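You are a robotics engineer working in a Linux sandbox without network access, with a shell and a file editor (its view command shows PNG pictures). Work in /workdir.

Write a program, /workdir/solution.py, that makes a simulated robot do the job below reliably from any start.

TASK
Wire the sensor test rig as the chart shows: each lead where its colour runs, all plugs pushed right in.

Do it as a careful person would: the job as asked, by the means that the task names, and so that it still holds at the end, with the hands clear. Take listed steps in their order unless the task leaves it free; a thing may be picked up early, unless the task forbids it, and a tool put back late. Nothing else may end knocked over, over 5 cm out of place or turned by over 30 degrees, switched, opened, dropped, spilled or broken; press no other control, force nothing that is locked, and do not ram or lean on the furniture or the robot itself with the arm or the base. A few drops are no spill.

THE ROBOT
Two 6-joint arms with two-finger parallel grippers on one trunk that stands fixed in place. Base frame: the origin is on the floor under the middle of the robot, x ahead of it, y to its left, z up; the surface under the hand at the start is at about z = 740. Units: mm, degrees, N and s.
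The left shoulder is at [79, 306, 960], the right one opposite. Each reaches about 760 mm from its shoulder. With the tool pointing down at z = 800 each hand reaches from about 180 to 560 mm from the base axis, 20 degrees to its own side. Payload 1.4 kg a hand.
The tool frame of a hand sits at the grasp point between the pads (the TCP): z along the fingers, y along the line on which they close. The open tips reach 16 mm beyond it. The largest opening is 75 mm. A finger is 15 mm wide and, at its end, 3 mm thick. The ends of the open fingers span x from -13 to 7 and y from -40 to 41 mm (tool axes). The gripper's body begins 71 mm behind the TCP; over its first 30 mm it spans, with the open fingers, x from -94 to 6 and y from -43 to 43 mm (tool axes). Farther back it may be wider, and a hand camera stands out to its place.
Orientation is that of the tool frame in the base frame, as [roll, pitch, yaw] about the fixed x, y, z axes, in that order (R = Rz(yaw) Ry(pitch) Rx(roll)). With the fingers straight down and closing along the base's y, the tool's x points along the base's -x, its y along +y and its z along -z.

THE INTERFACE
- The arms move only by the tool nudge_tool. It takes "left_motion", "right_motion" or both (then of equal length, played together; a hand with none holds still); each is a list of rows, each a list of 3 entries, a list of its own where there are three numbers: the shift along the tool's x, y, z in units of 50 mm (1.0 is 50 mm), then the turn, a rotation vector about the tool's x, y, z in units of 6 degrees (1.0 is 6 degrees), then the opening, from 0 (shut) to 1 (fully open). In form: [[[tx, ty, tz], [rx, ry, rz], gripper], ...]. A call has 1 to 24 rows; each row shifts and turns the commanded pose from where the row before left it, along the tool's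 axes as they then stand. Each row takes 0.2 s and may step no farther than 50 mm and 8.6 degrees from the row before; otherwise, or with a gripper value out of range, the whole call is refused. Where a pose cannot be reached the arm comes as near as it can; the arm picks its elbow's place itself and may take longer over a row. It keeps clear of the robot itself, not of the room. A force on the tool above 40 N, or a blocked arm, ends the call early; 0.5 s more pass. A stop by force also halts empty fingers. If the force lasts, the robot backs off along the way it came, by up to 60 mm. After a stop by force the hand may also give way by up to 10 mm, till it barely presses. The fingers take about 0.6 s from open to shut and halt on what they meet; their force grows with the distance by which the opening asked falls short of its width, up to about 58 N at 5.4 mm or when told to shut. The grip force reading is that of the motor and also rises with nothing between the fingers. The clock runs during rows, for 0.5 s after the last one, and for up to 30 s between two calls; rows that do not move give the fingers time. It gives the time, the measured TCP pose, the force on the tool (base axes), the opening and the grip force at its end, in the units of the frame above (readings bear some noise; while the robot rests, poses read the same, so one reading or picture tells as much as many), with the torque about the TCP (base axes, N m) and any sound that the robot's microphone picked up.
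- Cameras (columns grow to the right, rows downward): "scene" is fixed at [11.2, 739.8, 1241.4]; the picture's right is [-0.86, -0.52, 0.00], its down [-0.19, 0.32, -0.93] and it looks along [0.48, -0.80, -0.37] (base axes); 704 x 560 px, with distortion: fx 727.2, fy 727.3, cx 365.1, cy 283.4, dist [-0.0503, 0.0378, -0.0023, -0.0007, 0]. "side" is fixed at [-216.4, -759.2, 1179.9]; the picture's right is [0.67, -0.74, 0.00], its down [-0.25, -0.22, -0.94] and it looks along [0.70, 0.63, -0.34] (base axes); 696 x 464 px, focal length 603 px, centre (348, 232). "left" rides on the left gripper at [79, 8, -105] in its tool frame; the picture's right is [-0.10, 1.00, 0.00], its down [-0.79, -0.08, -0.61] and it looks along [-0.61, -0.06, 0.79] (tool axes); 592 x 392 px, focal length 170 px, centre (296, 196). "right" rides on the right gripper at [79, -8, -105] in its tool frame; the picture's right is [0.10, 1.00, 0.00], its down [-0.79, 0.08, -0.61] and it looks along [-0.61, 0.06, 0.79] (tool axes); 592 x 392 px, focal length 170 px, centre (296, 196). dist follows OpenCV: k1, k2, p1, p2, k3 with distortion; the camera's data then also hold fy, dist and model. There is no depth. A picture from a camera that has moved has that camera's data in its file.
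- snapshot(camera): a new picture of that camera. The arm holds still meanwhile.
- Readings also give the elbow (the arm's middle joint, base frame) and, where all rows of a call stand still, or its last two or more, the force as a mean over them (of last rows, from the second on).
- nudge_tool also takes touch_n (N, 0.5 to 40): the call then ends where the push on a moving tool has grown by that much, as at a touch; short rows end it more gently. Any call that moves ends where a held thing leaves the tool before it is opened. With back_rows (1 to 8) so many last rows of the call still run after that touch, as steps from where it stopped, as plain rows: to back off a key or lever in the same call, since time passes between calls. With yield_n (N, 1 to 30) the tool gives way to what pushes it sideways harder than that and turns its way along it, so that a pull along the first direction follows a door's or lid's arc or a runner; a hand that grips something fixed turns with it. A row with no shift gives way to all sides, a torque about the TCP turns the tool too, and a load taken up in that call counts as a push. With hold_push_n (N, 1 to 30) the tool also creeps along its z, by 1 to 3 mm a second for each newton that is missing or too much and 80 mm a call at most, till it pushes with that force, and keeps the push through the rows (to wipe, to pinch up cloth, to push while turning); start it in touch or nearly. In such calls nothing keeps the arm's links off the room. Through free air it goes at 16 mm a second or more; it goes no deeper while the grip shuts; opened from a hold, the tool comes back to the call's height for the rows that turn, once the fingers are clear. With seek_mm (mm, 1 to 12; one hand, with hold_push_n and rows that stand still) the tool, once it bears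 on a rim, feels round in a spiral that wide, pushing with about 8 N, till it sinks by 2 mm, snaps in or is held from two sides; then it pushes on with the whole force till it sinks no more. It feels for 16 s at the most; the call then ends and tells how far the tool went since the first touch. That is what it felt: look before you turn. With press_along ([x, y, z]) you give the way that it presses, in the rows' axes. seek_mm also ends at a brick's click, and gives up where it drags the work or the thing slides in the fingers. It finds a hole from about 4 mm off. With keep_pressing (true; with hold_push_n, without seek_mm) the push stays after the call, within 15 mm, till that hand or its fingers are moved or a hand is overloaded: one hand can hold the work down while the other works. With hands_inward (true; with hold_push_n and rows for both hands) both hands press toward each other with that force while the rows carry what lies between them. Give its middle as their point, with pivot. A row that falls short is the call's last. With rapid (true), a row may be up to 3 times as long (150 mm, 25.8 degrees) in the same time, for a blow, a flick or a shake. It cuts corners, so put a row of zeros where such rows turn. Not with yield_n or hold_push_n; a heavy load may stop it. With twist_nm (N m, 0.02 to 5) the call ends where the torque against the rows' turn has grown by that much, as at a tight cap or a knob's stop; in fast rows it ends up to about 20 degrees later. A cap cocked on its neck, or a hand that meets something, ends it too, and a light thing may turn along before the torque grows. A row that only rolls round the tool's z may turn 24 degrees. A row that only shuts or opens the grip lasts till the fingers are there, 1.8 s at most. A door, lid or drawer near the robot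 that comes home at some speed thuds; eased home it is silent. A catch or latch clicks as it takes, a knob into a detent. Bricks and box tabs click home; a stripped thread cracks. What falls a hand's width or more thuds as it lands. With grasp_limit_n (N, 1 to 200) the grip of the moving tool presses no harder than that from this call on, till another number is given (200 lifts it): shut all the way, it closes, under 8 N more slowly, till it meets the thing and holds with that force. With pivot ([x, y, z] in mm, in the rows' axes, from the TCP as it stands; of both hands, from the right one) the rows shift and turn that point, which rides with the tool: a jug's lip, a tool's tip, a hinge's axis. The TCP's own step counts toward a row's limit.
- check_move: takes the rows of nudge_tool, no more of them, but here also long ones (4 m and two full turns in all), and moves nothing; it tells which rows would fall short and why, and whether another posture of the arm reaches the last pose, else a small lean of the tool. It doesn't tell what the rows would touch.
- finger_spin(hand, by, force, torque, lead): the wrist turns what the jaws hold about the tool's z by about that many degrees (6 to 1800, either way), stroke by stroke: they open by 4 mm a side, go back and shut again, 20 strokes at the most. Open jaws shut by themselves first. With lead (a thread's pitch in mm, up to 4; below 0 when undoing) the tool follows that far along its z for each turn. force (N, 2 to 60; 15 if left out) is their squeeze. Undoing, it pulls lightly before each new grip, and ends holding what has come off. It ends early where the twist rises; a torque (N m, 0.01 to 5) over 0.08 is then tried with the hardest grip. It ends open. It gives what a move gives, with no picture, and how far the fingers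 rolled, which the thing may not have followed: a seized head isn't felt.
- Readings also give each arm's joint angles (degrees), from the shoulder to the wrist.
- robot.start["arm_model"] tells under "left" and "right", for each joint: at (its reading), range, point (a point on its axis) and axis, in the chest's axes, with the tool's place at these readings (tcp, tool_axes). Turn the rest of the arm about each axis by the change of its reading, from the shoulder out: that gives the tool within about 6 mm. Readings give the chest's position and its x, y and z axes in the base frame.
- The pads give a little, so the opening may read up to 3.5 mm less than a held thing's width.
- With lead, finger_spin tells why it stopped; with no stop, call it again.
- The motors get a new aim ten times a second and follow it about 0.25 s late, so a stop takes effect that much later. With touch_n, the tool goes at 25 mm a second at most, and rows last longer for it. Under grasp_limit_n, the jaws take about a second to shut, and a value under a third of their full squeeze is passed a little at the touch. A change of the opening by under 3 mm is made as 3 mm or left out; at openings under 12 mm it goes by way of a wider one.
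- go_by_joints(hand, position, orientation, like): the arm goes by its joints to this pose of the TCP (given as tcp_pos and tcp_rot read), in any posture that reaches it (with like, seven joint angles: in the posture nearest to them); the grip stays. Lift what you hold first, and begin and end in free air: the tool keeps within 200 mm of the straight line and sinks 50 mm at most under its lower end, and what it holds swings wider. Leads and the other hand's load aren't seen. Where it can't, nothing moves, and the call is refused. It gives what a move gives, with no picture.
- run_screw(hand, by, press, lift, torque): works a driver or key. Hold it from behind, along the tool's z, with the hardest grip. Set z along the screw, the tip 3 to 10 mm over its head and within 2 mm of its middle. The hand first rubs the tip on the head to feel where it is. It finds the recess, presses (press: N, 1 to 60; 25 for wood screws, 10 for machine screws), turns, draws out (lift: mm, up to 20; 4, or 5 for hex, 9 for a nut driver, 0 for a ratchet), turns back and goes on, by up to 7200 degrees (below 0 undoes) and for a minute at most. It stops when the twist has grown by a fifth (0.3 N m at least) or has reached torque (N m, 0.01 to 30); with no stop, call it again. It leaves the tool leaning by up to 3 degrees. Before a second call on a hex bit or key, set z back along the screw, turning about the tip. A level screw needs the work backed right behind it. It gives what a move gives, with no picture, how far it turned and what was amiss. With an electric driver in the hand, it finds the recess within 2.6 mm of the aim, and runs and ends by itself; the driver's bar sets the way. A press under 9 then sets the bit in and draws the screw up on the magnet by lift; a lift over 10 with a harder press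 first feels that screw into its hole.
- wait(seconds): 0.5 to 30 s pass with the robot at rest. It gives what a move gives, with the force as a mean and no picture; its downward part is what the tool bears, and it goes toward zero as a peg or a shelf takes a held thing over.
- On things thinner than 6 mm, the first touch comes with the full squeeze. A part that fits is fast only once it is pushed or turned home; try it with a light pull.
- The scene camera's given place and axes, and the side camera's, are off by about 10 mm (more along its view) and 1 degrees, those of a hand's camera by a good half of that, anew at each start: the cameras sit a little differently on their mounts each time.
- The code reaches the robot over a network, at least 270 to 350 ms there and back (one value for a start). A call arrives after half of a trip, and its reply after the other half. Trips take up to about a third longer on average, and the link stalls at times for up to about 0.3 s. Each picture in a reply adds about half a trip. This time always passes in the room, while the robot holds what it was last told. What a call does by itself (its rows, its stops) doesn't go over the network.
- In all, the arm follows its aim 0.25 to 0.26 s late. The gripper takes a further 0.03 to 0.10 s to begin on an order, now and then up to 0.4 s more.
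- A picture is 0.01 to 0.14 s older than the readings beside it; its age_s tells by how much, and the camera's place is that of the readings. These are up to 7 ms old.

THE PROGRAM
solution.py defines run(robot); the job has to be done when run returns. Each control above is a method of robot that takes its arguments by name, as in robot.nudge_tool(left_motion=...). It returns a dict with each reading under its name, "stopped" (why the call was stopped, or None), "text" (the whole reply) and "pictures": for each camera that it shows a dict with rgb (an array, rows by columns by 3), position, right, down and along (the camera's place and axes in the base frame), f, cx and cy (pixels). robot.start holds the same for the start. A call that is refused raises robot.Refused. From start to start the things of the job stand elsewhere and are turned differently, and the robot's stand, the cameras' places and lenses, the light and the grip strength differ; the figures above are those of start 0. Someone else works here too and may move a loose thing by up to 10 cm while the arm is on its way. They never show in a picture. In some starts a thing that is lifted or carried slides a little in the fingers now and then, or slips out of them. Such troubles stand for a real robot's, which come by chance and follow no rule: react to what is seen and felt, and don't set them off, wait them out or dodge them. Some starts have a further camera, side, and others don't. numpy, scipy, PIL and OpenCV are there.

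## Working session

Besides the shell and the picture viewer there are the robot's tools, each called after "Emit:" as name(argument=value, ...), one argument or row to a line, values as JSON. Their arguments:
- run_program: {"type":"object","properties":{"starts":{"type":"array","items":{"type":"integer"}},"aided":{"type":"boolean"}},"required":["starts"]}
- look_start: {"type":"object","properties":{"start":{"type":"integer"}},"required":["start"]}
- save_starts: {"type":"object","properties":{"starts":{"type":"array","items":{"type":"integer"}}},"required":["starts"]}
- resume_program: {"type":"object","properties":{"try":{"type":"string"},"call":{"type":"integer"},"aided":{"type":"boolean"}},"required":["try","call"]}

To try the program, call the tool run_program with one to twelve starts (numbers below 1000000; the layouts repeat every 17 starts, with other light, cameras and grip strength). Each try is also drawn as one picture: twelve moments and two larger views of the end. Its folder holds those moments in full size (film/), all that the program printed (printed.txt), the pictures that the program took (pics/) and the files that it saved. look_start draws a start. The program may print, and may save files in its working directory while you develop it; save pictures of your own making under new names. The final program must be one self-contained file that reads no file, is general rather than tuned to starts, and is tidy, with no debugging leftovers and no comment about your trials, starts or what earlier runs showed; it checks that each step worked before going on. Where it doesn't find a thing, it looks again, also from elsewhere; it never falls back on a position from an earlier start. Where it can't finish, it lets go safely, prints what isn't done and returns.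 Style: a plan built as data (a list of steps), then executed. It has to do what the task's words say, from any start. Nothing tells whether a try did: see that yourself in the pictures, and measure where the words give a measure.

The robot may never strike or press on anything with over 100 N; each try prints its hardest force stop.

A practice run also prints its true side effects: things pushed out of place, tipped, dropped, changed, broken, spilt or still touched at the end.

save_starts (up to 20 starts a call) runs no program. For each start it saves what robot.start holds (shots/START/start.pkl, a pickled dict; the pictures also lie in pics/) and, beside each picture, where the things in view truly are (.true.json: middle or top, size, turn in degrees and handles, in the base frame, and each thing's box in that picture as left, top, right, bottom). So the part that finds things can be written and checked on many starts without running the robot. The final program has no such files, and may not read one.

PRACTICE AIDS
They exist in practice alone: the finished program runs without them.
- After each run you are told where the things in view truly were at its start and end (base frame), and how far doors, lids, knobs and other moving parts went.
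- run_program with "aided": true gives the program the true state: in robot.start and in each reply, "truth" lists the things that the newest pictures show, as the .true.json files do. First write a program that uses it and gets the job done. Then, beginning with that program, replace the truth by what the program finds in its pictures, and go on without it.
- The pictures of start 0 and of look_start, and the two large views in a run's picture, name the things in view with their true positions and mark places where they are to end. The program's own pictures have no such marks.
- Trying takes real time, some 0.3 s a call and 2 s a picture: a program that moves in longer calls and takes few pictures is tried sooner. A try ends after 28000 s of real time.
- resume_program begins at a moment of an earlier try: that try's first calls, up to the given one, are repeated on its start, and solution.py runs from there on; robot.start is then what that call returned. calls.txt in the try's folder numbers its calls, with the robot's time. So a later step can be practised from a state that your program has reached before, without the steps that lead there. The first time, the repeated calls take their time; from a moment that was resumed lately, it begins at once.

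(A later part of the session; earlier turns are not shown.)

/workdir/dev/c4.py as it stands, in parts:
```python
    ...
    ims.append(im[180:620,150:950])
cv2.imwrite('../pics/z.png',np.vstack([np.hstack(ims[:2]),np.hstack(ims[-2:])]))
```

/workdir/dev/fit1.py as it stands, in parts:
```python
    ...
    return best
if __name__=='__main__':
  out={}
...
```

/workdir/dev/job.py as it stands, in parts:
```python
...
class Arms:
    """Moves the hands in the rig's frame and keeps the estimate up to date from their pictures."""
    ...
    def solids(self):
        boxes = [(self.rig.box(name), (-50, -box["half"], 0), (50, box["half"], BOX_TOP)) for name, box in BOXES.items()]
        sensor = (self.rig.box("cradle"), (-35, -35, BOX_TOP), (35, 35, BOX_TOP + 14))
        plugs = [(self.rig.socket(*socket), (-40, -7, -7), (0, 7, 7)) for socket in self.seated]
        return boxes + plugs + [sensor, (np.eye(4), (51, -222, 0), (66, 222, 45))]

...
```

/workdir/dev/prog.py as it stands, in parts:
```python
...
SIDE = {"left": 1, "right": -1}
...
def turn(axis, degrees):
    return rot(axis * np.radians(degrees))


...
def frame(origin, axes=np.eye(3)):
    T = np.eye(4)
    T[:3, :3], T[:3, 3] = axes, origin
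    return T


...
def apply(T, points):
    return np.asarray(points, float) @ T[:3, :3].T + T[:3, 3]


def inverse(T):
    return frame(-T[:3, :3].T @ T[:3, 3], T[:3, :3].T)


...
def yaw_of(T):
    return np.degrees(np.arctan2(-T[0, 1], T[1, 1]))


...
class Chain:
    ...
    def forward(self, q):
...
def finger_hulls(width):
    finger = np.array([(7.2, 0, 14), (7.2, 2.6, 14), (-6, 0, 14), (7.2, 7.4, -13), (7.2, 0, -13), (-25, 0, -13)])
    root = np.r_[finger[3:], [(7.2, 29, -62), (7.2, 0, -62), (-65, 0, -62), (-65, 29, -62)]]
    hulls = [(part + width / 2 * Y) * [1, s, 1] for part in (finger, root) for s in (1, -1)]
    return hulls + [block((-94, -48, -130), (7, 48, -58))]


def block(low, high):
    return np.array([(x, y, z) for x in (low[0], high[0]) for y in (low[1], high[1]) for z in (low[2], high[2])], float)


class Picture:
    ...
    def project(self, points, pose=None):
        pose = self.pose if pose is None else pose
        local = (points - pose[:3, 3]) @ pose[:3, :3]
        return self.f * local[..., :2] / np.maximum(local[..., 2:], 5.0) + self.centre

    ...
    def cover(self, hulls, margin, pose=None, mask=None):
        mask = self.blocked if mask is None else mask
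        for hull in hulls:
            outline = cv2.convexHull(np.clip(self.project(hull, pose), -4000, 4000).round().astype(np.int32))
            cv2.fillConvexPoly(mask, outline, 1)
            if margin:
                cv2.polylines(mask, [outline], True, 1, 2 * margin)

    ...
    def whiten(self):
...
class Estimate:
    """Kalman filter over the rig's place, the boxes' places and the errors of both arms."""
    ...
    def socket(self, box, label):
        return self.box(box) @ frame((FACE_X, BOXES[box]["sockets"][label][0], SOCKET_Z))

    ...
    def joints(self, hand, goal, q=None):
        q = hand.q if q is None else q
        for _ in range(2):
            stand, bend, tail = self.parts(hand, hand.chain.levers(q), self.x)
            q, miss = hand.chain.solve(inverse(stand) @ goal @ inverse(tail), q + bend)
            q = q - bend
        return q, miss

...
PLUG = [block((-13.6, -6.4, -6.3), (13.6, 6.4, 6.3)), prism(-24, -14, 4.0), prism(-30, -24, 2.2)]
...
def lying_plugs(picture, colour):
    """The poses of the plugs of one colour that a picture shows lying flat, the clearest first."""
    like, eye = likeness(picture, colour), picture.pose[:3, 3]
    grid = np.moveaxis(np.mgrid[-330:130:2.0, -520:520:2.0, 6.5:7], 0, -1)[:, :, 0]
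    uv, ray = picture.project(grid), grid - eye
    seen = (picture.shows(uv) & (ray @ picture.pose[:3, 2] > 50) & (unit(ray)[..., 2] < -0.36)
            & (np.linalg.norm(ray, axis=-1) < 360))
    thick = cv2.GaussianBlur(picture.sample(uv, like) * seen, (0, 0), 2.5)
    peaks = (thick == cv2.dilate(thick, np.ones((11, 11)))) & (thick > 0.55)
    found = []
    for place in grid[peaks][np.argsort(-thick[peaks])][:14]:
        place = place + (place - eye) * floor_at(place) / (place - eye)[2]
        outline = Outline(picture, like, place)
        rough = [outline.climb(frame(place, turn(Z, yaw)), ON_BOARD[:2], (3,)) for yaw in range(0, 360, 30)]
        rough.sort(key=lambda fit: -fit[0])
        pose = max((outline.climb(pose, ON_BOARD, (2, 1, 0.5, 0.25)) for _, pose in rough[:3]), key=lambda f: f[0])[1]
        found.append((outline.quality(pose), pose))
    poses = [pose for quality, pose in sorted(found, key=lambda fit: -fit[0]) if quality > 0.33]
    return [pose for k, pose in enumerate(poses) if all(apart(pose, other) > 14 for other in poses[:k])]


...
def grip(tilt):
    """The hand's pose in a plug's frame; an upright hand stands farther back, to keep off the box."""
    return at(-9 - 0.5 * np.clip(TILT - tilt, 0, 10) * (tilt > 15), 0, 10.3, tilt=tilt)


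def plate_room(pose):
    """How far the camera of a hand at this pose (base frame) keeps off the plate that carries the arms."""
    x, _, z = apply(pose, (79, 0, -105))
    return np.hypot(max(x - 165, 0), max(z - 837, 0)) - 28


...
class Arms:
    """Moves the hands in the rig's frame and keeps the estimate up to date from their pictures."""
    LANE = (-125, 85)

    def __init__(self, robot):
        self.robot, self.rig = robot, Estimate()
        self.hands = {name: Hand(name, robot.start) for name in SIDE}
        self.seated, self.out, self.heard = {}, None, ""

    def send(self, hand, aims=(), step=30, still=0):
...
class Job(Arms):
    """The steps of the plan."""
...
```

```bash
cd /workdir/runs && sed -n '/^#331 CHOOSE/,/^#365 ENTER/p' 008_start2/notes.txt | cut -c1-150; echo; sed -n '/^#63/,/^#73 ENTER/p' 008_start2/notes.txt | cut -c1-150;echo; sed -n '/^#134/,/^#145 ENTER/p' 008_start2/notes.txt | cut -c1-150
```

```text
#331 CHOOSE left (31.0, 0, True) cpu 0.0
#332   go left 1 [6.5 338.9 48.6] err [5.6 4.6 0.9] 0.3 F [1.2 1.1 3.1] w 29.1 
#333 look left  0.72 24 [-0.1 -0.4 0.3] [0.0 0.0 -0.0] 
#334   go left 1 [4.0 331.4 28.7] err [0.3 -3.1 -2.1] 0.5 F [-0.9 0.8 2.6] w 29.1 
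#335   go left 1 [1.1 332.4 29.5] err [-2.6 -2.1 -1.3] 0.3 F [6.8 -0.4 -3.6] w 29.1 
#336   go left 1 [2.6 335.3 19.8] err [-1.2 0.8 1.0] 0.1 F [-4.3 -0.7 1.9] w 29.1 
#337   go left 1 [4.4 335.7 17.0] err [0.7 1.2 0.2] 0.5 F [-3.1 1.5 2.2] w 29.1 
#339   go left 1 [1.7 334.3 59.5] err [-2.0 -0.2 -2.3] 0.4 F [-2.0 1.0 -2.6] w 12.0 
#340 look left  0.71 20 [0.1 0.2 0.3] [0.0 -0.0 -0.0] nose -0.28 true-held [2.3 0.4 0.1] yaw 90.0 tilt 90
#340 PICKED [-7.6 0.0 10.8]
#341   go left 2 [-105.3 109.8 79.5] err [2.1 2.7 -4.8] 1.6 F [-4.9 4.9 1.3] w 12.0 
#342 look left  0.84 97 [-0.7 -0.1 -1.1] [0.1 -0.2 -0.1] nose 1.3 true-held [2.0 0.0 0.3] yaw 89.0 tilt 91
#343   go left 1 [-92.5 108.1 45.1] err [1.8 1.0 2.8] 0.6 F [-1.7 0.6 1.9] w 12.0 
#344 look left  0.82 78 [0.6 0.4 -0.2] [0.1 0.0 0.1] nose None true-held [3.1 0.4 -0.1] yaw 90.0 tilt 90
#345   go left 1 [-90.2 106.4 43.0] err [1.7 -0.7 0.7] 0.3 F [-1.2 0.1 1.2] w 12.0 
#346   go left 1 [-89.9 106.3 42.4] err [0.5 -0.8 0.1] 0.3 F [0.9 -2.4 1.7] w 12.0 
#347   go left 1 [-89.7 106.7 42.4] err [-0.4 -0.4 0.0] 0.3 F [-2.5 0.6 -0.5] w 12.0 
#348   go left 1 [-86.9 107.9 41.2] err [-0.5 0.8 -1.1] 0.3 F [-7.0 2.4 1.4] w 12.0 
#349   press 1 tip [-0.6 0.7 -0.6] [0.5 0.9 -0.3] F [-5.8 2.9 0.7] w 12.0 
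#350   press 4 tip [0.4 1.0 -0.2] [0.6 0.7 -0.5] F [-9.3 2.0 2.4] w 12.0 
#351   press 6 tip [1.4 1.0 0.1] [0.6 0.5 -0.5] F [-9.9 0.2 3.2] w 12.0 
#352 look left  0.78 90 [-1.6 -0.8 -0.5] [-0.0 0.1 -0.2] nose None true-held [2.7 0.6 -0.4] yaw 89.0 tilt 89
#352 ENTER ('supply', '+3V') MISS [-0.3 0.1 -0.4] elbow 124
#354   go left 1 [-86.1 106.9 41.8] err [7.2 -0.3 -0.5] 1.1 F [3.0 -2.2 -2.2] w 12.0 
#355   go left 1 [-89.3 107.1 46.6] err [5.0 -0.0 2.2] 1.3 F [4.2 -1.4 -1.3] w 12.0 
#356 look left  0.79 63 [0.8 0.9 0.5] [-0.0 -0.0 0.1] nose None true-held [3.3 -0.0 1.5] yaw 90.0 tilt 91
#357   go left 1 [-89.9 107.7 47.0] err [2.0 0.6 2.7] 0.8 F [0.4 0.8 0.1] w 12.0 
#358   go left 1 [-89.8 107.2 45.3] err [0.6 0.1 1.0] 0.4 F [-1.3 0.2 0.7] w 12.0 
#359   go left 1 [-90.4 107.8 44.3] err [-1.1 0.7 -0.1] 0.2 F [-3.0 1.7 -0.2] w 12.0 
#360   go left 1 [-89.0 107.7 44.7] err [-0.7 0.6 0.4] 0.3 F [-4.7 2.8 0.9] w 12.0 
#361   go left 1 [-86.3 107.6 42.7] err [0.0 0.6 -1.6] 0.2 F [-3.3 1.1 1.8] w 12.0 
#362   press 1 tip [0.3 -0.3 -1.2] [0.1 0.3 -0.1] F [-4.1 1.8 1.0] w 12.0 
#363   press 4 tip [3.2 0.3 -0.7] [0.7 0.5 -0.4] F [-7.7 0.8 0.1] w 12.0 
#364   press 6 tip [3.6 0.9 -0.6] [0.7 0.5 -0.3] F [-8.5 0.6 -0.5] w 12.0 
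#365 look left  0.79 92 [-0.8 -0.9 -0.8] [0.0 0.1 -0.1] nose None true-held [2.6 -0.0 1.7] yaw 89.0 tilt 89
#365 ENTER ('supply', '+3V') MISS [2.7 -0.1 -1.4] elbow 124

#63   go left 1 [-96.2 -144.0 39.4] err [-1.9 0.8 -1.9] 0.3 F [-4.3 7.2 0.4] w 12.0 
#64   go left 1 [-91.4 -145.7 41.3] err [1.4 -0.9 -0.0] 0.1 F [-4.0 5.0 0.7] w 12.0 
#65   go left 1 [-91.6 -142.3 37.7] err [0.2 2.4 -3.7] 0.5 F [3.8 -6.9 -1.2] w 12.0 
#66   go left 1 [-90.8 -143.9 42.4] err [-0.0 0.8 1.0] 0.3 F [2.0 -5.4 -3.2] w 12.0 
#67   go left 1 [-91.6 -143.0 37.5] err [-0.8 1.8 -3.8] 0.3 F [-0.2 -0.3 0.0] w 12.0 
#68   go left 1 [-91.3 -143.7 41.5] err [-0.5 1.1 0.1] 0.1 F [-0.5 1.5 -2.2] w 12.0 
#69   go left 1 [-89.6 -147.5 49.5] err [-0.9 -2.8 8.2] 0.4 F [-4.7 8.6 0.5] w 12.0 
#70   press 1 tip [-1.2 -2.7 1.8] [-0.3 0.1 -0.5] F [-2.0 -0.5 2.9] w 12.0 
#71   press 4 tip [0.7 -1.3 -1.9] [0.1 0.4 -0.5] F [-10.3 6.7 2.1] w 12.0 
#72   press 6 tip [1.2 -0.8 -1.7] [0.1 0.4 -0.4] F [-12.7 6.4 1.7] w 12.0 
#73 look left  0.62 82 [-0.7 -1.2 -0.0] [0.0 0.1 0.1] nose None true-held [-0.1 -1.4 0.1] yaw 89.0 tilt 89
#73 ENTER ('cradle', '0V') MISS [0.5 -2.1 -1.9] elbow 51

#134   go right 2 [-107.7 -22.4 80.8] err [1.3 -2.6 -2.1] 1.3 F [-3.4 -5.9 0.0] w 11.9 
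#135 look right  0.76 115 [0.5 -1.2 -2.6] [-0.2 0.0 0.2] nose None true-held [1.3 -0.3 -1.0] yaw 91.0 tilt 91
#136   go right 1 [-95.5 -21.2 40.0] err [0.4 -1.4 -0.9] 0.5 F [-1.1 0.8 2.6] w 11.9 
#137 look right  0.86 106 [0.8 -0.2 -0.3] [0.1 -0.0 -0.0] nose None true-held [1.9 0.4 -1.3] yaw 91.0 tilt 90
#138   go right 1 [-91.5 -17.9 41.8] err [1.9 2.0 0.9] 0.5 F [-0.5 -0.7 -1.1] w 11.9 
#139   go right 1 [-91.7 -17.7 41.5] err [0.2 2.1 0.7] 0.5 F [-1.6 -1.6 0.3] w 11.9 
#140   go right 1 [-91.8 -20.3 40.8] err [-0.9 -0.4 -0.0] 0.2 F [-2.1 -2.1 1.7] w 11.9 
#141   go right 1 [-89.5 -22.3 39.1] err [-1.6 -2.5 -1.7] 0.7 F [-3.3 -2.3 -0.1] w 11.9 
#142   press 1 tip [-0.4 -1.7 -2.2] [-0.7 1.0 0.6] F [-5.9 -3.1 1.0] w 11.9 
#143   press 4 tip [0.7 -2.6 -1.6] [-0.9 0.9 0.6] F [-7.0 -2.0 0.3] w 11.9 
#144   press 6 tip [1.7 -3.1 -1.1] [-0.9 0.7 0.4] F [-6.6 1.4 2.6] w 11.9 
#145 look right  0.78 105 [-2.8 1.7 -1.1] [0.0 0.1 0.2] nose None true-held [1.2 0.3 -0.6] yaw 91.0 tilt 89
#145 ENTER ('meter', 'OUT') MISS [-1.2 -1.1 -2.2] elbow 116
```

```bash
cd /workdir/dev && python3 - <<'E'
import pickle,numpy as np
np.set_printoptions(suppress=True,precision=1,linewidth=200)
for run in ['008_start2','008_start1']:
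    L=pickle.load(open('../runs/%s/log.pkl'%run,'rb'));last={}
    for i,(n,kw,r) in enumerate(L):
        if n!='snapshot' or 'x' not in kw: continue
        ch=[]
        for t in r.get('truth') or []:
            if t['name'] in('grey parts board','bench supply','current meter','sensor cradle'):
                v=(tuple(t['centre']),t['yaw'])
                if last.get(t['name'])!=v: ch.append((t['name'][-6:],v)); last[t['name']]=v
        if ch: print(i,ch,kw['x'][4:13])
E
grep -h "true-held" ../runs/008_start2/notes.txt | awk '{printf "%s:%s%s%s ", $1,$(NF-6),","$(NF-5),","$(NF-4)"t"$NF}' | fold -w 220
```

```text
4 [('supply', ((460.0, 135.0, 793.0), -90.0)), (' board', ((365.0, -10.0, 768.0), -90.0)), (' meter', ((460.0, -10.0, 793.0), -90.0)), ('cradle', ((460.0, -155.0, 800.0), -90.0))] [ 0.3 -0.3 -0.1  0.5 -0.4  0.1 -0.2  0.   0. ]
86 [('cradle', ((461.0, -155.0, 800.0), -90.0))] [ 0.7  0.7 -0.1  0.7  0.6  0.1  0.5  0.1 -0.2]
93 [('supply', ((461.0, 135.0, 793.0), -90.0))] [ 0.7  0.6 -0.   0.7  0.6  0.1  1.3  0.1 -0. ]
122 [('cradle', ((462.0, -155.0, 800.0), -90.0)), (' meter', ((461.0, -10.0, 793.0), -90.0)), (' board', ((366.0, -10.0, 768.0), -90.0))] [ 0.9  0.3 -0.   0.6  0.5  0.1  1.4  0.3 -0.1]
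164 [(' meter', ((462.0, -10.0, 793.0), -90.0))] [ 0.9  0.1  0.1  1.4 -0.1  0.2  1.3 -0.2 -0.1]
251 [('supply', ((460.0, 134.0, 793.0), -88.0))] [-0.4 -1.   1.2  1.8 -0.3  0.7  1.5 -0.3 -0.3]
283 [('cradle', ((462.0, -154.0, 800.0), -90.0))] [-0.5 -1.   1.6  2.  -0.3  0.7  1.6 -0.  -0.3]
295 [(' board', ((367.0, -10.0, 768.0), -90.0)), ('supply', ((461.0, 136.0, 793.0), -90.0))] [ 1.1  0.1  0.1  2.  -0.2  0.7  1.6  0.  -0.4]
322 [('supply', ((462.0, 136.0, 793.0), -90.0))] [ 1.1  0.6 -0.   2.2 -0.5  0.7  1.8  0.2 -0.4]
329 [('supply', ((462.0, 137.0, 793.0), -91.0)), (' meter', ((463.0, -10.0, 793.0), -90.0))] [ 1.6  1.1 -0.3  2.2 -0.5  0.7  1.7  0.2 -0.4]
331 [('cradle', ((463.0, -154.0, 800.0), -90.0))] [ 1.6  1.1 -0.5  2.1 -0.4  0.7  1.7  0.2 -0.4]
376 [('supply', ((463.0, 136.0, 793.0), -90.0))] [ 1.6  1.4 -0.4  2.6 -0.5  0.7  2.1  0.4 -0.4]
435 [(' meter', ((464.0, -10.0, 793.0), -90.0)), (' board', ((368.0, -10.0, 768.0), -90.0)), ('supply', ((464.0, 136.0, 793.0), -90.0))] [ 2.5  1.2  0.1  3.   0.2  0.3  2.3  0.3 -0.4]
4 [('supply', ((460.0, -30.0, 793.0), -89.0)), ('cradle', ((464.0, -320.0, 800.0), -89.0)), (' board', ((367.0, -176.0, 768.0), -89.0)), (' meter', ((462.0, -175.0, 793.0), -89.0))] [-0.4 -0.   0.1 -0.  -0.1  0.1  0.1 -0.2  0.1]
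36 [('supply', ((461.0, -30.0, 793.0), -89.0)), (' board', ((368.0, -176.0, 768.0), -89.0))] [-0.5  0.7  0.1 -0.   0.4 -0.   0.2  0.4  0. ]
43 [(' meter', ((463.0, -175.0, 793.0), -89.0)), ('cradle', ((465.0, -320.0, 800.0), -89.0))] [ 0.7  0.4  0.3  0.1  0.4 -0.1  0.1  0.5  0. ]
154 [('supply', ((462.0, -30.0, 793.0), -89.0)), ('cradle', ((465.0, -319.0, 800.0), -90.0))] [ 0.2  0.8  0.2 -0.2  0.4  0.   0.1  0.4 -0.8]
413 [('cradle', ((466.0, -319.0, 800.0), -89.0))] [ 0.7  0.3  0.2  0.3 -0.   0.1  1.1 -0.1 -0.3]
443 [('supply', ((463.0, -30.0, 793.0), -89.0)), (' meter', ((464.0, -175.0, 793.0), -89.0)), (' board', ((369.0, -176.0, 768.0), -89.0))] [ 1.6  0.2  0.1  0.5 -0.2 -0.1  1.1 -0.  -0.2]
455 [('supply', ((462.0, -30.0, 793.0), -89.0))] [ 1.5  0.3  0.1  0.5 -0.1 -0.1  1.1  0.  -0.2]
469 [('supply', ((463.0, -30.0, 793.0), -89.0))] [ 1.5  0.5  0.1  0.7 -0.2 -0.1  1.4  0.3 -0.2]
476 [('cradle', ((467.0, -319.0, 800.0), -89.0))] [ 1.7  0.3  0.2  0.7 -0.2 -0.2  1.3  0.4 -0.2]
504 [(' meter', ((465.0, -175.0, 793.0), -89.0))] [ 1.7  0.3  0.2  1.6 -0.1 -0.3  1.6  0.3 -0.2]
#26:[2.9,0.3,1.4]t89 #28:[2.1,-0.5,1.2]t90 #30:[2.7,0.0,0.4]t90 #41:[3.2,-0.3,1.1]t90 #58:[1.8,-0.1,0.3]t89 #60:[2.3,-0.4,-0.4]t90 #62:[2.6,-0.2,-0.9]t90 #73:[-0.1,-1.4,0.1]t89 #77:[2.8,-0.3,1.7]t90 #86:[1.4,-0.4,2.0]t90
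 #104:[0.9,-0.4,0.7]t90 #106:[1.1,0.1,0.2]t91 #108:[0.8,-0.6,1.0]t91 #115:[1.3,-0.1,0.8]t90 #133:[2.3,0.5,-0.7]t89 #135:[1.3,-0.3,-1.0]t91 #137:[1.9,0.4,-1.3]t90 #145:[1.2,0.3,-0.6]t89 #149:[2.0,-0.3,1.5]t91 #157:[1.5,0.
4,1.4]t90 #174:[0.9,0.7,-0.2]t89 #176:[1.1,0.6,-0.1]t91 #178:[1.5,0.1,-0.5]t90 #189:[1.2,0.5,-0.4]t90 #205:[2.4,-0.4,0.4]t89 #207:[1.3,-0.2,-1.9]t83 #209:[3.0,-0.1,-0.9]t91 #228:[-2.0,-0.1,-0.6]t87 #230:[-2.7,0.2,0.4]t87
 #232:[-2.2,0.3,1.2]t86 #239:[-2.1,0.3,0.4]t86 #251:[-2.8,-0.0,1.3]t68 #253:[-2.0,0.5,0.7]t86 #268:[0.7,1.0,0.1]t91 #270:[0.9,-0.2,0.8]t92 #272:[0.6,0.2,0.2]t90 #283:[0.3,0.7,1.2]t91 #295:[0.1,0.2,0.3]t72 #297:[1.0,0.7,0
.4]t91 #312:[-0.3,0.7,0.4]t89 #314:[0.0,0.7,0.2]t90 #316:[-0.3,0.3,1.0]t88 #322:[0.1,0.7,0.5]t89 #340:[2.3,0.4,0.1]t90 #342:[2.0,0.0,0.3]t91 #344:[3.1,0.4,-0.1]t90 #352:[2.7,0.6,-0.4]t89 #356:[3.3,-0.0,1.5]t91 #365:[2.6,
-0.0,1.7]t89 #369:[3.8,0.4,-2.4]t91 #376:[2.8,0.8,-2.3]t89 #380:[2.9,-1.3,0.0]t91 #388:[2.1,-1.5,-0.6]t89 #392:[3.0,2.5,-0.3]t92 #400:[3.0,2.2,0.2]t90 #417:[0.7,0.6,0.2]t90 #419:[2.0,0.3,-1.0]t91 #421:[1.8,0.2,-0.6]t91 #
429:[2.0,0.3,-0.7]t90 
```

```bash
cd /workdir/dev && cat > show.py <<'E'
import pickle,sys
from prog import *
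def load(run):
    return pickle.load(open('../runs/%s/log.pkl'%run,'rb'))
def sheet(L,ids,out='../pics/z.png',cols=2,scale=1.0):
    ims=[]
    for i in ids:
        while L[i][0]!='snapshot': i+=1
        im=list(L[i][2]['pictures'].values())[0]['rgb'][:,:,::-1].copy()
        im=cv2.resize(im,None,fx=scale,fy=scale,interpolation=cv2.INTER_CUBIC)
        cv2.putText(im,str(i),(5,20),0,0.7,(0,255,0),2);ims.append(im)
    while len(ims)%cols: ims.append(ims[0]*0)
    cv2.imwrite(out,np.vstack([np.hstack(ims[k:k+cols]) for k in range(0,len(ims),cols)]))
if __name__=='__main__':
    sheet(load(sys.argv[1]),[int(a) for a in sys.argv[2:]])
E
python3 show.py 008_start1 45 49 162 246 248 384; sed -n '/^#45 CHOOSE/,/^#49 TROUBLE/p' ../runs/008_start1/notes.txt | cut -c1-150
```

```text
#45 CHOOSE right (31.0, 0, True) cpu 0.0
#46   go left 1 [-51.2 295.0 157.8] err [-0.1 0.4 -2.2] 0.3 F [0.1 1.5 -2.7] w 28.8 
#48   go right 3 [-2.3 288.8 47.3] err [-0.9 -4.1 -1.9] 0.6 F [-9.4 -9.4 1.1] w 29.4 
#49 look right  0.59 25 [-1.0 1.5 0.6] [0.3 -0.6 0.0] 
#49 TROUBLE the black plug isn't where it was
```

View /workdir/pics/z.png

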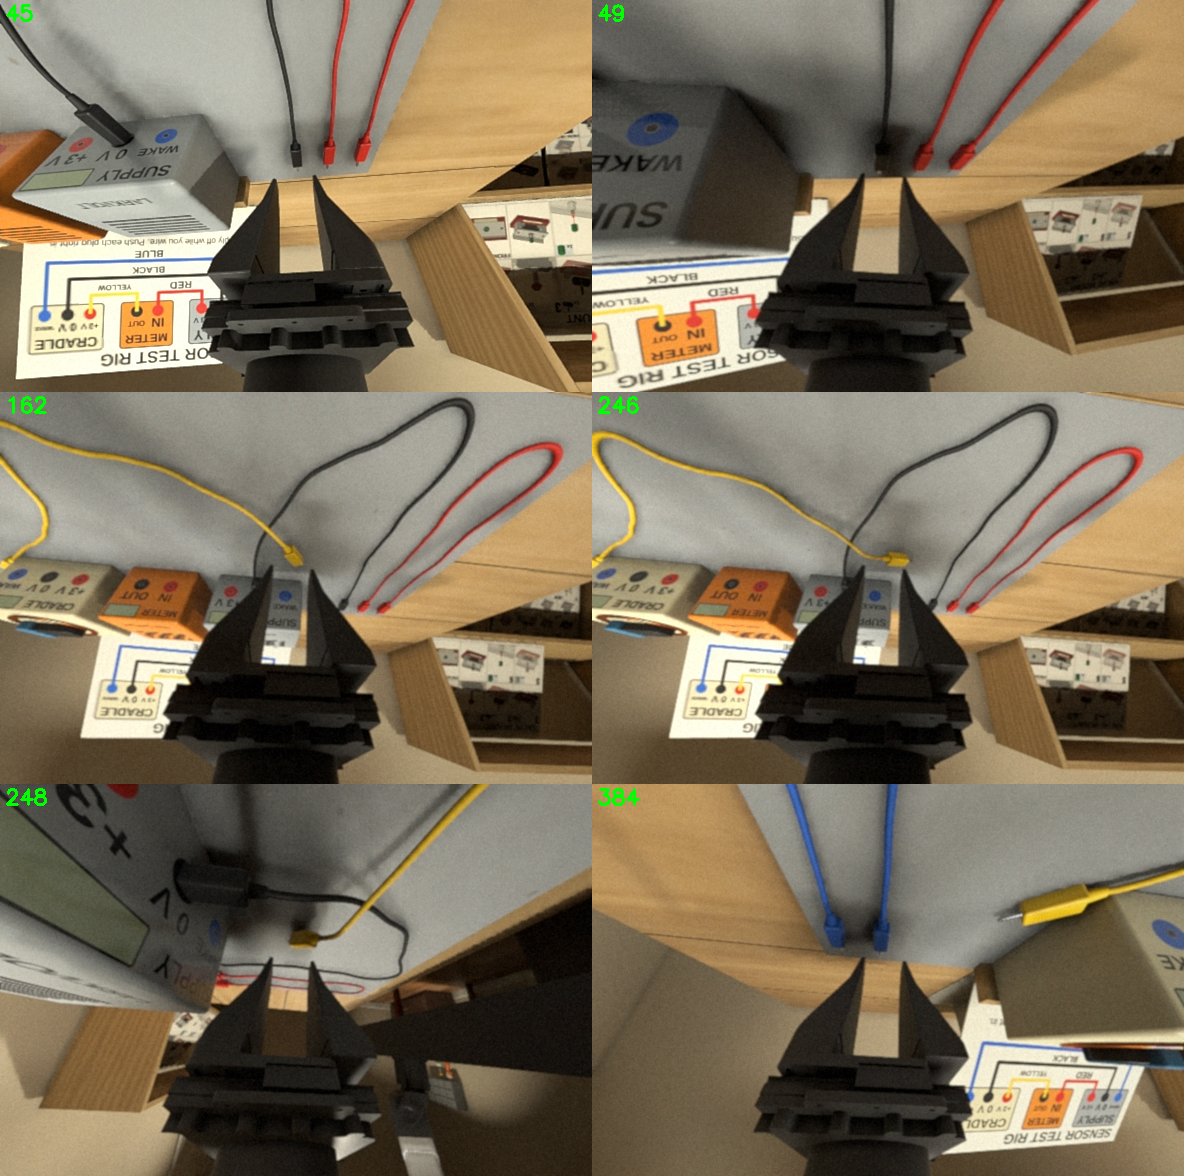

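```bash
cd /workdir/dev && cat > held.py <<'E'
import sys
from show import *
def crop(L,i,z=5,draw=True):
    while L[i][0]!='snapshot': i+=1
    kw,r=L[i][1:];p=Picture(r['pictures'][kw['hand']],kw['pose']@kw['mount']);p.cover(finger_hulls(kw['width']),2,kw['mount']);p.whiten()
    P=kw['pose']@kw['held'];c=p.project(P[:3,3]).round().astype(int)-(28,38)
    im=(255*(p.rgb.clip(0,255)/255)**0.7).astype(np.uint8)[c[1]:c[1]+64,c[0]:c[0]+56,::-1];im=cv2.resize(im,None,fx=z,fy=z,interpolation=cv2.INTER_CUBIC)
    if draw:
        for pt in apply(P,PLUG[0]): cv2.circle(im,tuple(((p.project(pt)-c+0.5)*z).round().astype(int).tolist()),1,(0,255,0),-1)
    t=min([t for t in r.get('truth') or [] if 'plug' in t['name']],key=lambda t:np.linalg.norm(np.array(t['centre'])-P[:3,3]-kw['x'][:3]),default={})
    cv2.putText(im,'%d t%s'%(i,t.get('tilt')),(3,14),0,0.5,(0,255,0),1);return im
if __name__=='__main__':
    ims=[]
    for a in sys.argv[1:]:
        run,ids=a.split(':');L=load(run);ims+=[crop(L,int(i)) for i in ids.split(',')]
    while len(ims)%5: ims.append(ims[0]*0)
    cv2.imwrite('../pics/z.png',np.vstack([np.hstack(ims[k:k+5]) for k in range(0,len(ims),5)]))
E
python3 held.py 008_start2:26,28,104,106,108,228,230,251,340,342 008_start1:173,175,177,235,150
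cat > reach2.py <<'E'
from prog import *
import pickle
class F: start=pickle.load(open('../shots/2/start.pkl','rb'))
lay={0:(460,-160),1:(463,-175),2:(460,-10),3:(510,40),4:(461,-93),5:(409,-22),7:(410,-160),8:(558,-72),9:(410,-110),11:(460,-47),16:(510,-60)}
J=Job(F);print(J.hands['left'].chain.low,J.hands['left'].chain.high)
def elbow(h,T):
    q,m=J.rig.joints(h,T,h.EASY);room=np.minimum(q-h.chain.low,h.chain.high-q).min()
    return '%3d%s'%(q[2],'p' if plate_room(h.chain.forward(q)[0])<5 else ' ') if m<0.5 and room>3 else ' -- '
for k,(x,y) in lay.items():
    J.rig.x[:3]=x,y,751
    for hn,s,py in (('left',('cradle','0V'),295),('right',('cradle','0V'),295),('right',('supply','WAKE'),-375),('left',('supply','WAKE'),-375),('left',('meter','IN'),375)):
        h=J.hands[hn];sg=SIDE[hn];o=''
        for tilt in (21,31,38):
            o+=' |%d: '%tilt+''.join(elbow(h,J.rig.socket(*s)@frame((-14,0,0),turn(X,-sg*r))@grip(tilt)) for r in (0,20,35))+' pick'+''.join(elbow(h,frame((15,py,6.5),turn(X,-sg*r))@grip(tilt)) for r in (0,15))
        print('%2d'%k,hn[0],s[0][:3],o)
E
python3 reach2.py
```

```text
[-148.  -88.    2.  -88.    2. -118.] [173. 118. 175.  88. 178. 118.]
 0 l cra  |21:  --  --  --  pick100 107  |31:  --  --  36  pick110 117  |38:  --  --  44  pick118 124 
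 0 r cra  |21: 131 128 124  pick --  46  |31: 140 138 135  pick --  61  |38: 147 146 143  pick 41  70 
 0 r sup  |21:  87 107 119  pick 88  73  |31:  96 115 126  pick 99  86  |38: 102 120 130  pick107  95 
 0 l sup  |21:  99 116 126  pick --  --  |31: 108 124 133  pick --  --  |38: 114 129 138  pick --  -- 
 0 l met  |21:  37  79  96  pick108 111  |31:  54  87 102  pick118 121  |38:  63  92 106  pick126 129 
 1 l cra  |21:  --  --  --  pick 97 105  |31:  --  --  --  pick107 115  |38:  --  --  28  pick115 122 
 1 r cra  |21: 130 126 122  pick --  52  |31: 139 136 132  pick 32  66  |38: 146 144 140  pick 50  74 
 1 r sup  |21:  90 109 120  pick 84  68  |31:  99 117 127  pick 95  82  |38: 105 122 132  pick103  91 
 1 l sup  |21:  95 113 123  pick --  --  |31: 104 121 130  pick --  --  |38: 110 126 135  pick --  -- 
 1 l met  |21:  --  73  91  pick106 110  |31:  44  81  98  pick116 120  |38:  55  86 102  pick124 128 
 2 l cra  |21:  --  74  92  pick111 110  |31:  45  82  98  pick121 121  |38:  56  87 102  pick129 129 
 2 r cra  |21: 121 130 134  pick --  --  |31: 131 139 143  pick --  --  |38: 137 146 150  pick --  -- 
 2 r sup  |21:  --  66  87  pick108 102  |31:  23  75  93  pick118 113  |38:  43  80  97  pick126 121 
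 2 l sup  |21: 124 131 134  pick --  --  |31: 133 140 144  pick --  --  |38: 140 147 150  pick --  -- 
 2 l met  |21:  96 114 124  pick109 105  |31: 104 121 131  pick120 116  |38: 111 127 136  pick127 123 
 3 l cra  |21:  37  76  92  pick 95  92  |31:  56  85  99  pick106 104  |38:  66  91 104  pick115 113 
 3 r cra  |21: 102 114 120  pick --  --  |31: 112 123 129  pick --  --  |38: 119 130 135  pick --  -- 
 3 r sup  |21:  --  --  54  pick 95  92  |31:  --  29  64  pick106 104  |38:  --  44  70  pick115 113 
 3 l sup  |21: 115 119 119  pick --  --  |31: 125 129 130  pick --  --  |38: 133 136 137  pick --  -- 
 3 l met  |21:  94 109 117  pick 90  82  |31: 104 118 125  pick102  95  |38: 111 124 131  pick110 104 
 4 l cra  |21:  --  24  65  pick107 110  |31:  --  44  72  pick117 121  |38:  --  53  77  pick125 128 
 4 r cra  |21: 129 131 131  pick --  --  |31: 138 141 141  pick --  --  |38: 145 148 149  pick --  33 
 4 r sup  |21:  64  92 106  pick 99  89  |31:  75 100 113  pick110 101  |38:  82 105 117  pick117 109 
 4 l sup  |21: 112 125 132  pick --  --  |31: 121 133 140  pick --  --  |38: 127 139 146  pick --  -- 
 4 l met  |21:  71  97 110  pick110 110  |31:  81 104 117  pick121 121  |38:  88 109 121  pick128 129 
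 5 l cra  |21:  38  81 100  pick125 125  |31:  52  88 104  pick134 135  |38:  60  92 107  pick141 142 
 5 r cra  |21: 134 143 147  pick --  --  |31: 143 152 156  pick --  --  |38: 149 158 162  pick --  -- 
 5 r sup  |21:  42  83 101  pick121 115  |31:  55  89 105  pick130 125  |38:  62  93 108  pick137 132 
 5 l sup  |21: 134 143 147  pick --  --  |31: 142 151 156  pick --  --  |38: 148 158 162  pick --  -- 
 5 l met  |21: 103 122 133  pick124 120  |31: 110 129 140  pick133 130  |38: 116 133 143  pick140 137 
 7 l cra  |21:  --  --  46  pick113 121  |31:  --  --  54  pick123 130  |38:  --  --  58  pick129 136 
 7 r cra  |21: 143 140 135  pick 25  66  |31: 152 149 145  pick 49  76  |38: 159 156 153  pick 60  82 
 7 r sup  |21:  97 118 130  pick102  88  |31: 104 124 135  pick111  99  |38: 110 128 139  pick118 106 
 7 l sup  |21: 109 127 137  pick --  --  |31: 117 134 144  pick --  --  |38: 122 138 148  pick --  -- 
 7 l met  |21:  56  90 106  pick122 125  |31:  66  96 111  pick131 135  |38:  72 100 114  pick138 141 
 8 l cra  |21:  --  --  31  pick 75  78  |31:  --  --  50  pick 89  92  |38:  --  --  58  pick 98 101 
 8 r cra  |21: 101 105 106  pick --  --  |31: 112 116 117  pick --  --  |38: 120 124 125  pick --  -- 
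 8 r sup  |21:  --  55  75  pick 67  55  |31:  18  69  85  pick 82  74  |38:  45  77  91  pick 92  85 
 8 l sup  |21:  89 101 106  pick --  --  |31: 101 111 117  pick --  --  |38: 109 118 123  pick --  -- 
 8 l met  |21:  42  74  88  pick 77  76  |31:  61  85  98  pick 91  90  |38:  72  93 104  pick101 100 
 9 l cra  |21:  --  38  71  pick119 124  |31:  --  49  77  pick129 133  |38:  --  55  80  pick135 140 
 9 r cra  |21: 142 143 142  pick --  41  |31: 151 153 152  pick --  55  |38: 158 160 159  pick --  63 
 9 r sup  |21:  82 107 120  pick110 100  |31:  90 113 126  pick120 110  |38:  95 117 129  pick126 117 
 9 l sup  |21: 120 134 143  pick --  --  |31: 127 142 150  pick --  --  |38: 133 147 155  pick --  -- 
 9 l met  |21:  77 103 117  pick124 125  |31:  85 109 123  pick134 135  |38:  91 113 126  pick141 142 
11 l cra  |21:  --  59  82  pick110 111  |31:  --  68  88  pick120 122  |38:  23  74  92  pick128 129 
11 r cra  |21: 125 132 134  pick --  --  |31: 135 141 143  pick --  --  |38: 142 148 150  pick --  -- 
11 r sup  |21:  39  79  96  pick105  97  |31:  55  87 103  pick115 109  |38:  64  92 106  pick123 117 
11 l sup  |21: 119 129 134  pick --  --  |31: 128 138 143  pick --  --  |38: 135 144 149  pick --  -- 
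11 l met  |21:  86 107 119  pick110 108  |31:  95 114 125  pick121 119  |38: 101 119 130  pick129 127 
16 l cra  |21:  --  21  63  pick 93  96  |31:  --  46  72  pick105 107  |38:  --  56  77  pick114 116 
16 r cra  |21: 114 119 120  pick --  --  |31: 124 129 131  pick --  --  |38: 131 136 138  pick --  -- 
16 r sup  |21:  --  69  87  pick 87  79  |31:  45  79  95  pick100  92  |38:  57  86 100  pick108 102 
16 l sup  |21: 105 115 121  pick --  --  |31: 115 125 130  pick --  --  |38: 122 132 136  pick --  -- 
16 l met  |21:  68  92 104  pick 95  93  |31:  80 101 112  pick107 105  |38:  88 107 117  pick115 114 
```

View /workdir/pics/z.png

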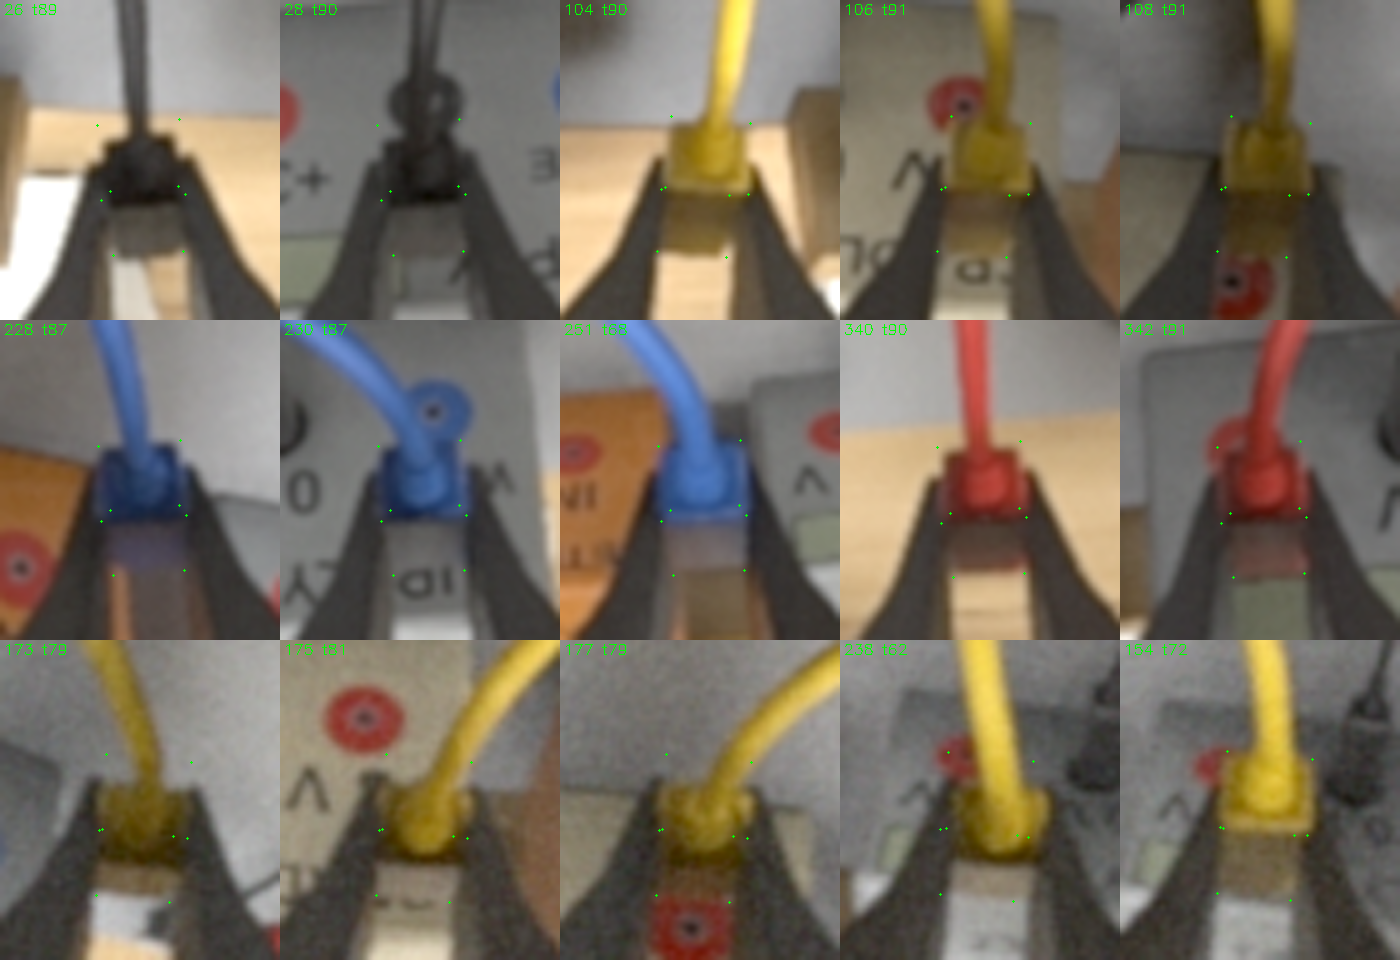

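```bash
cd /workdir/dev && cat > tblack.py <<'E'
import sys,prog as P
from show import *
old=P.likeness
def new(picture,colour):
    if colour!='black': return old(picture,colour)
    bright=np.log(cv2.GaussianBlur(picture.rgb.max(2),(0,0),0.5)+8)
    ground=cv2.morphologyEx(cv2.GaussianBlur(bright,(0,0),1.0),cv2.MORPH_CLOSE,cv2.getStructuringElement(cv2.MORPH_ELLIPSE,(K,K)))
    a=(ground-bright)/np.clip(ground-np.log(FL),0.35,None)
    return np.clip(np.minimum(a,(np.log(135)-bright)/0.5),0,1)
def pics(run):
    L=load(run);out=[]
    for i,(n,kw,r) in enumerate(L):
        if n!='snapshot' or 'x' not in kw: continue
        E=Estimate();E.x=kw['x'];p=Picture(r['pictures'][kw['hand']],kw['pose']@kw['mount']);p.cover(finger_hulls(kw['width']),2,kw['mount'])
        if kw['held'] is not None: continue
        p.whiten();A=Arms.__new__(Arms);A.rig=E;A.seated=kw['seated']
        p.cover([apply(pose,block(lo,hi)) for pose,lo,hi in A.solids()],1)
        tr=[apply(inverse(frame(kw['x'][:3],turn(Z,kw['x'][3]))),t['centre']) for t in r.get('truth') or [] if t['name']=='black test plug' and t['centre'][2]<770]
        out.append((i,p,tr))
    return out
if __name__=='__main__':
  D={run:pics(run) for run in sys.argv[1:]}
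  import re,inspect
  src=inspect.getsource(P.lying_plugs).replace('    poses = [pose for','    return sorted(found,key=lambda f:-f[0])\n    poses = [pose for');exec(src,P.__dict__)
  for name,K,FL in (('old',0,0),('n',25,42),('n',25,48),('n',31,45)):
    P.likeness=old if name=='old' else new
    print(name,K,FL)
    for run,ps in D.items():
        o='';fal=[]
        for i,p,tr in ps:
            if i>125 and i%5: continue
            for q,T in P.lying_plugs(p,'black'):
                if min([np.linalg.norm(T[:2,3]-t[:2]) for t in tr]+[99])<22:
                    if i<80: o+=' %d:%.2f(%.1f,%.1f,%d)'%(i,q,*T[:2,3],yaw_of(T))
                elif q>0.15: fal.append('%d:%.2f'%(i,q))
        print('  ',o,'\n    false',fal)
E
time python3 tblack.py 008_start1 008_start2
```

```text
old 0 0
    4:0.64(12.5,295.0,0) 4:0.60(13.0,255.0,0) 6:0.59(12.0,255.8,0) 6:0.53(12.5,295.2,0) 16:0.66(11.5,294.3,0) 16:0.53(12.0,255.2,0) 18:0.49(12.2,255.5,0) 43:0.70(13.0,294.2,0) 45:0.51(11.7,295.5,0) 55:0.52(12.2,295.8,0) 65:0.50(11.8,296.0,0) 75:0.51(11.5,295.5,0) 
    false ['18:0.28', '18:0.23', '59:0.17', '69:0.27', '69:0.17', '75:0.17', '79:0.23', '89:0.16', '89:0.16', '95:0.15', '99:0.15', '105:0.15', '109:0.21', '119:0.21', '125:0.35', '415:0.16', '415:0.16']
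    6:0.50(13.8,255.0,0) 6:0.49(13.6,294.9,0) 6:0.49(14.0,295.0,1) 16:0.56(13.0,293.2,-2) 16:0.52(13.8,255.0,1) 18:0.44(11.8,293.0,-2) 18:0.39(13.8,255.0,0) 20:0.49(11.5,293.0,-2) 20:0.40(12.8,255.0,-1) 48:0.58(13.0,293.5,0) 50:0.50(13.7,295.0,0) 50:-0.09(17.2,302.0,-65) 52:0.45(12.8,295.0,0) 52:-0.22(6.7,302.8,-81) 
    false ['20:0.24', '99:0.39', '122:0.20', '195:0.24', '305:0.20', '435:0.22']
n 25 42
    6:0.60(12.5,295.2,-1) 6:0.59(12.8,295.2,-1) 6:0.59(12.5,255.8,0) 16:0.78(11.2,294.0,0) 16:0.62(12.0,255.2,0) 18:0.69(12.8,255.0,-2) 18:0.47(9.8,293.0,-3) 43:0.55(14.8,295.8,4) 45:0.62(11.8,295.5,0) 45:0.62(11.8,295.5,0) 55:0.62(12.0,295.8,0) 55:0.62(11.2,295.8,-1) 59:0.28(9.8,294.5,6) 65:0.61(11.5,296.0,0) 75:0.61(11.5,295.8,0) 75:0.61(11.5,295.8,-1) 79:0.24(8.0,294.2,4) 
    false ['69:0.34', '89:0.18', '99:0.35', '109:0.30']
    6:0.55(13.8,294.8,0) 6:0.54(13.5,294.8,0) 6:0.48(13.8,255.0,0) 6:0.48(13.8,255.0,0) 16:0.70(12.8,293.0,-2) 16:0.55(13.8,254.8,0) 16:0.55(14.0,254.8,0) 18:0.47(14.5,255.0,0) 18:0.41(12.8,292.2,-3) 20:0.55(14.5,254.8,-1) 20:0.43(11.8,292.8,-1) 48:0.54(12.8,294.0,4) 50:0.58(14.0,295.0,0) 50:0.58(13.8,295.2,1) 52:0.58(13.5,295.2,1) 
    false []
n 25 48
    4:0.59(12.5,295.0,0) 6:0.67(12.5,295.2,-1) 6:0.66(12.0,255.8,0) 16:0.88(11.0,294.0,0) 16:0.70(11.8,255.2,-1) 18:0.77(12.8,255.0,-2) 18:0.57(10.0,293.0,-4) 43:0.61(14.0,295.5,2) 45:0.70(11.5,295.5,0) 55:0.70(11.8,295.8,0) 59:0.37(9.2,294.2,5) 59:0.37(9.2,294.2,4) 65:0.70(11.5,296.0,0) 75:0.69(11.5,295.5,0) 79:0.32(7.2,294.2,4) 79:0.32(7.2,294.2,4) 
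    false ['49:0.20', '69:0.39', '89:0.21', '89:0.20', '99:0.42', '109:0.40', '415:0.20']
    6:0.62(13.5,294.8,0) 6:0.61(13.2,295.0,0) 6:0.54(13.8,255.0,0) 6:0.54(13.8,255.0,0) 16:0.81(12.8,293.0,-2) 16:0.64(13.2,254.8,0) 16:0.63(13.5,254.8,0) 18:0.54(14.5,255.0,0) 18:0.52(12.8,292.5,-3) 20:0.63(13.8,254.8,-1) 20:0.53(11.5,292.8,-1) 48:0.59(12.5,293.2,0) 50:0.67(13.8,295.0,0) 52:0.67(13.0,295.5,2) 
    false ['99:0.17']
n 31 45
    4:0.57(12.5,295.0,0) 6:0.64(12.0,255.8,0) 6:0.60(12.5,295.2,-1) 6:0.60(12.2,295.5,0) 16:0.81(11.0,294.0,0) 16:0.62(12.0,255.2,0) 18:0.66(12.5,255.2,-2) 18:0.61(11.0,293.8,-1) 43:0.59(14.0,295.5,2) 45:0.64(11.8,295.5,0) 45:0.64(11.5,295.5,0) 55:0.65(11.8,295.8,0) 65:0.63(11.5,296.0,0) 75:0.63(11.0,295.5,0) 79:0.21(7.2,294.2,3) 
    false ['49:0.21', '59:0.35', '69:0.43', '89:0.37', '99:0.35', '109:0.29', '119:0.28', '125:0.41', '415:0.44']
    6:0.57(13.5,294.8,0) 6:0.57(13.5,294.8,0) 6:0.52(13.8,255.0,0) 6:0.52(13.8,255.0,0) 16:0.72(12.5,293.2,-1) 16:0.57(13.2,254.8,0) 16:0.56(13.5,254.8,0) 18:0.49(11.8,292.2,-4) 18:0.48(14.0,254.8,-1) 20:0.56(11.5,292.8,-2) 20:0.54(12.8,254.8,-1) 48:0.56(12.5,293.2,0) 50:0.60(13.8,295.0,0) 50:0.60(13.8,295.0,0) 52:0.58(13.0,295.5,2) 
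    false ['99:0.44', '122:0.21']
real	0m25.311s
user	0m25.178s
sys	0m0.492s
```

```bash
cd /workdir/dev && python3 - <<'E'
from tblack import *
ps={i:(p,tr) for i,p,tr in pics('008_start1')};p2={i:(p,tr) for i,p,tr in pics('008_start2')}
import tblack;tblack.K=25;tblack.FL=48
ims=[]
for p,y in [(ps[18][0],255),(ps[49][0],295),(ps[59][0],295),(ps[69][0],295),(p2[20][0],255),(p2[52][0],295)]:
    T=frame((12.5,y,6.5));c=p.project(T[:3,3]).round().astype(int)-(32,36)
    cut=lambda a:cv2.resize(a[c[1]:c[1]+64,c[0]:c[0]+64],None,fx=3.5,fy=3.5,interpolation=cv2.INTER_CUBIC)
    im=cut((255*(p.rgb.clip(0,255)/255)**0.6).astype(np.uint8)[:,:,::-1]).copy()
    for pt in apply(T,PLUG[0]): cv2.circle(im,tuple(((p.project(pt)-c+0.5)*3.5).round().astype(int).tolist()),1,(0,255,0),-1)
    g=lambda a:cv2.cvtColor(cut((255*a).astype(np.uint8)),cv2.COLOR_GRAY2BGR)
    ims.append(np.vstack([im,g(old(p,'black')),g(new(p,'black'))]))
    u=p.project(T[:3,3]).round().astype(int);print(p.rgb[u[1],u[0]-24:u[0]+25:3].max(1).round())
cv2.imwrite('../pics/z.png',np.hstack(ims))
E
```

```text
[113. 110. 108. 113. 107. 110.  33.  41.  39.  33.  54. 107. 104. 115.
 112. 112. 107.]
[134. 122. 108.  98.  95. 105.  51.  49.  42.  41.  49.  49.  52.  61.
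  73.  76.  83.]
[115.  99. 102.  78.  70.  88.  59.  45.  43.  43.  50.  43.  62.  70.
  96. 112. 105.]
[122. 109. 101.  84.  66.  67.  42.  47.  44.  39.  36.  41.  45.  66.
  84.  94. 103.]
[115. 114. 112. 108. 108. 107.  46.  51.  56.  56.  64. 106. 104. 109.
 111. 110. 109.]
[132. 126. 115. 114. 103. 101.  64.  49.  41.  41.  52.  95.  99. 106.
 106. 102. 101.]
```

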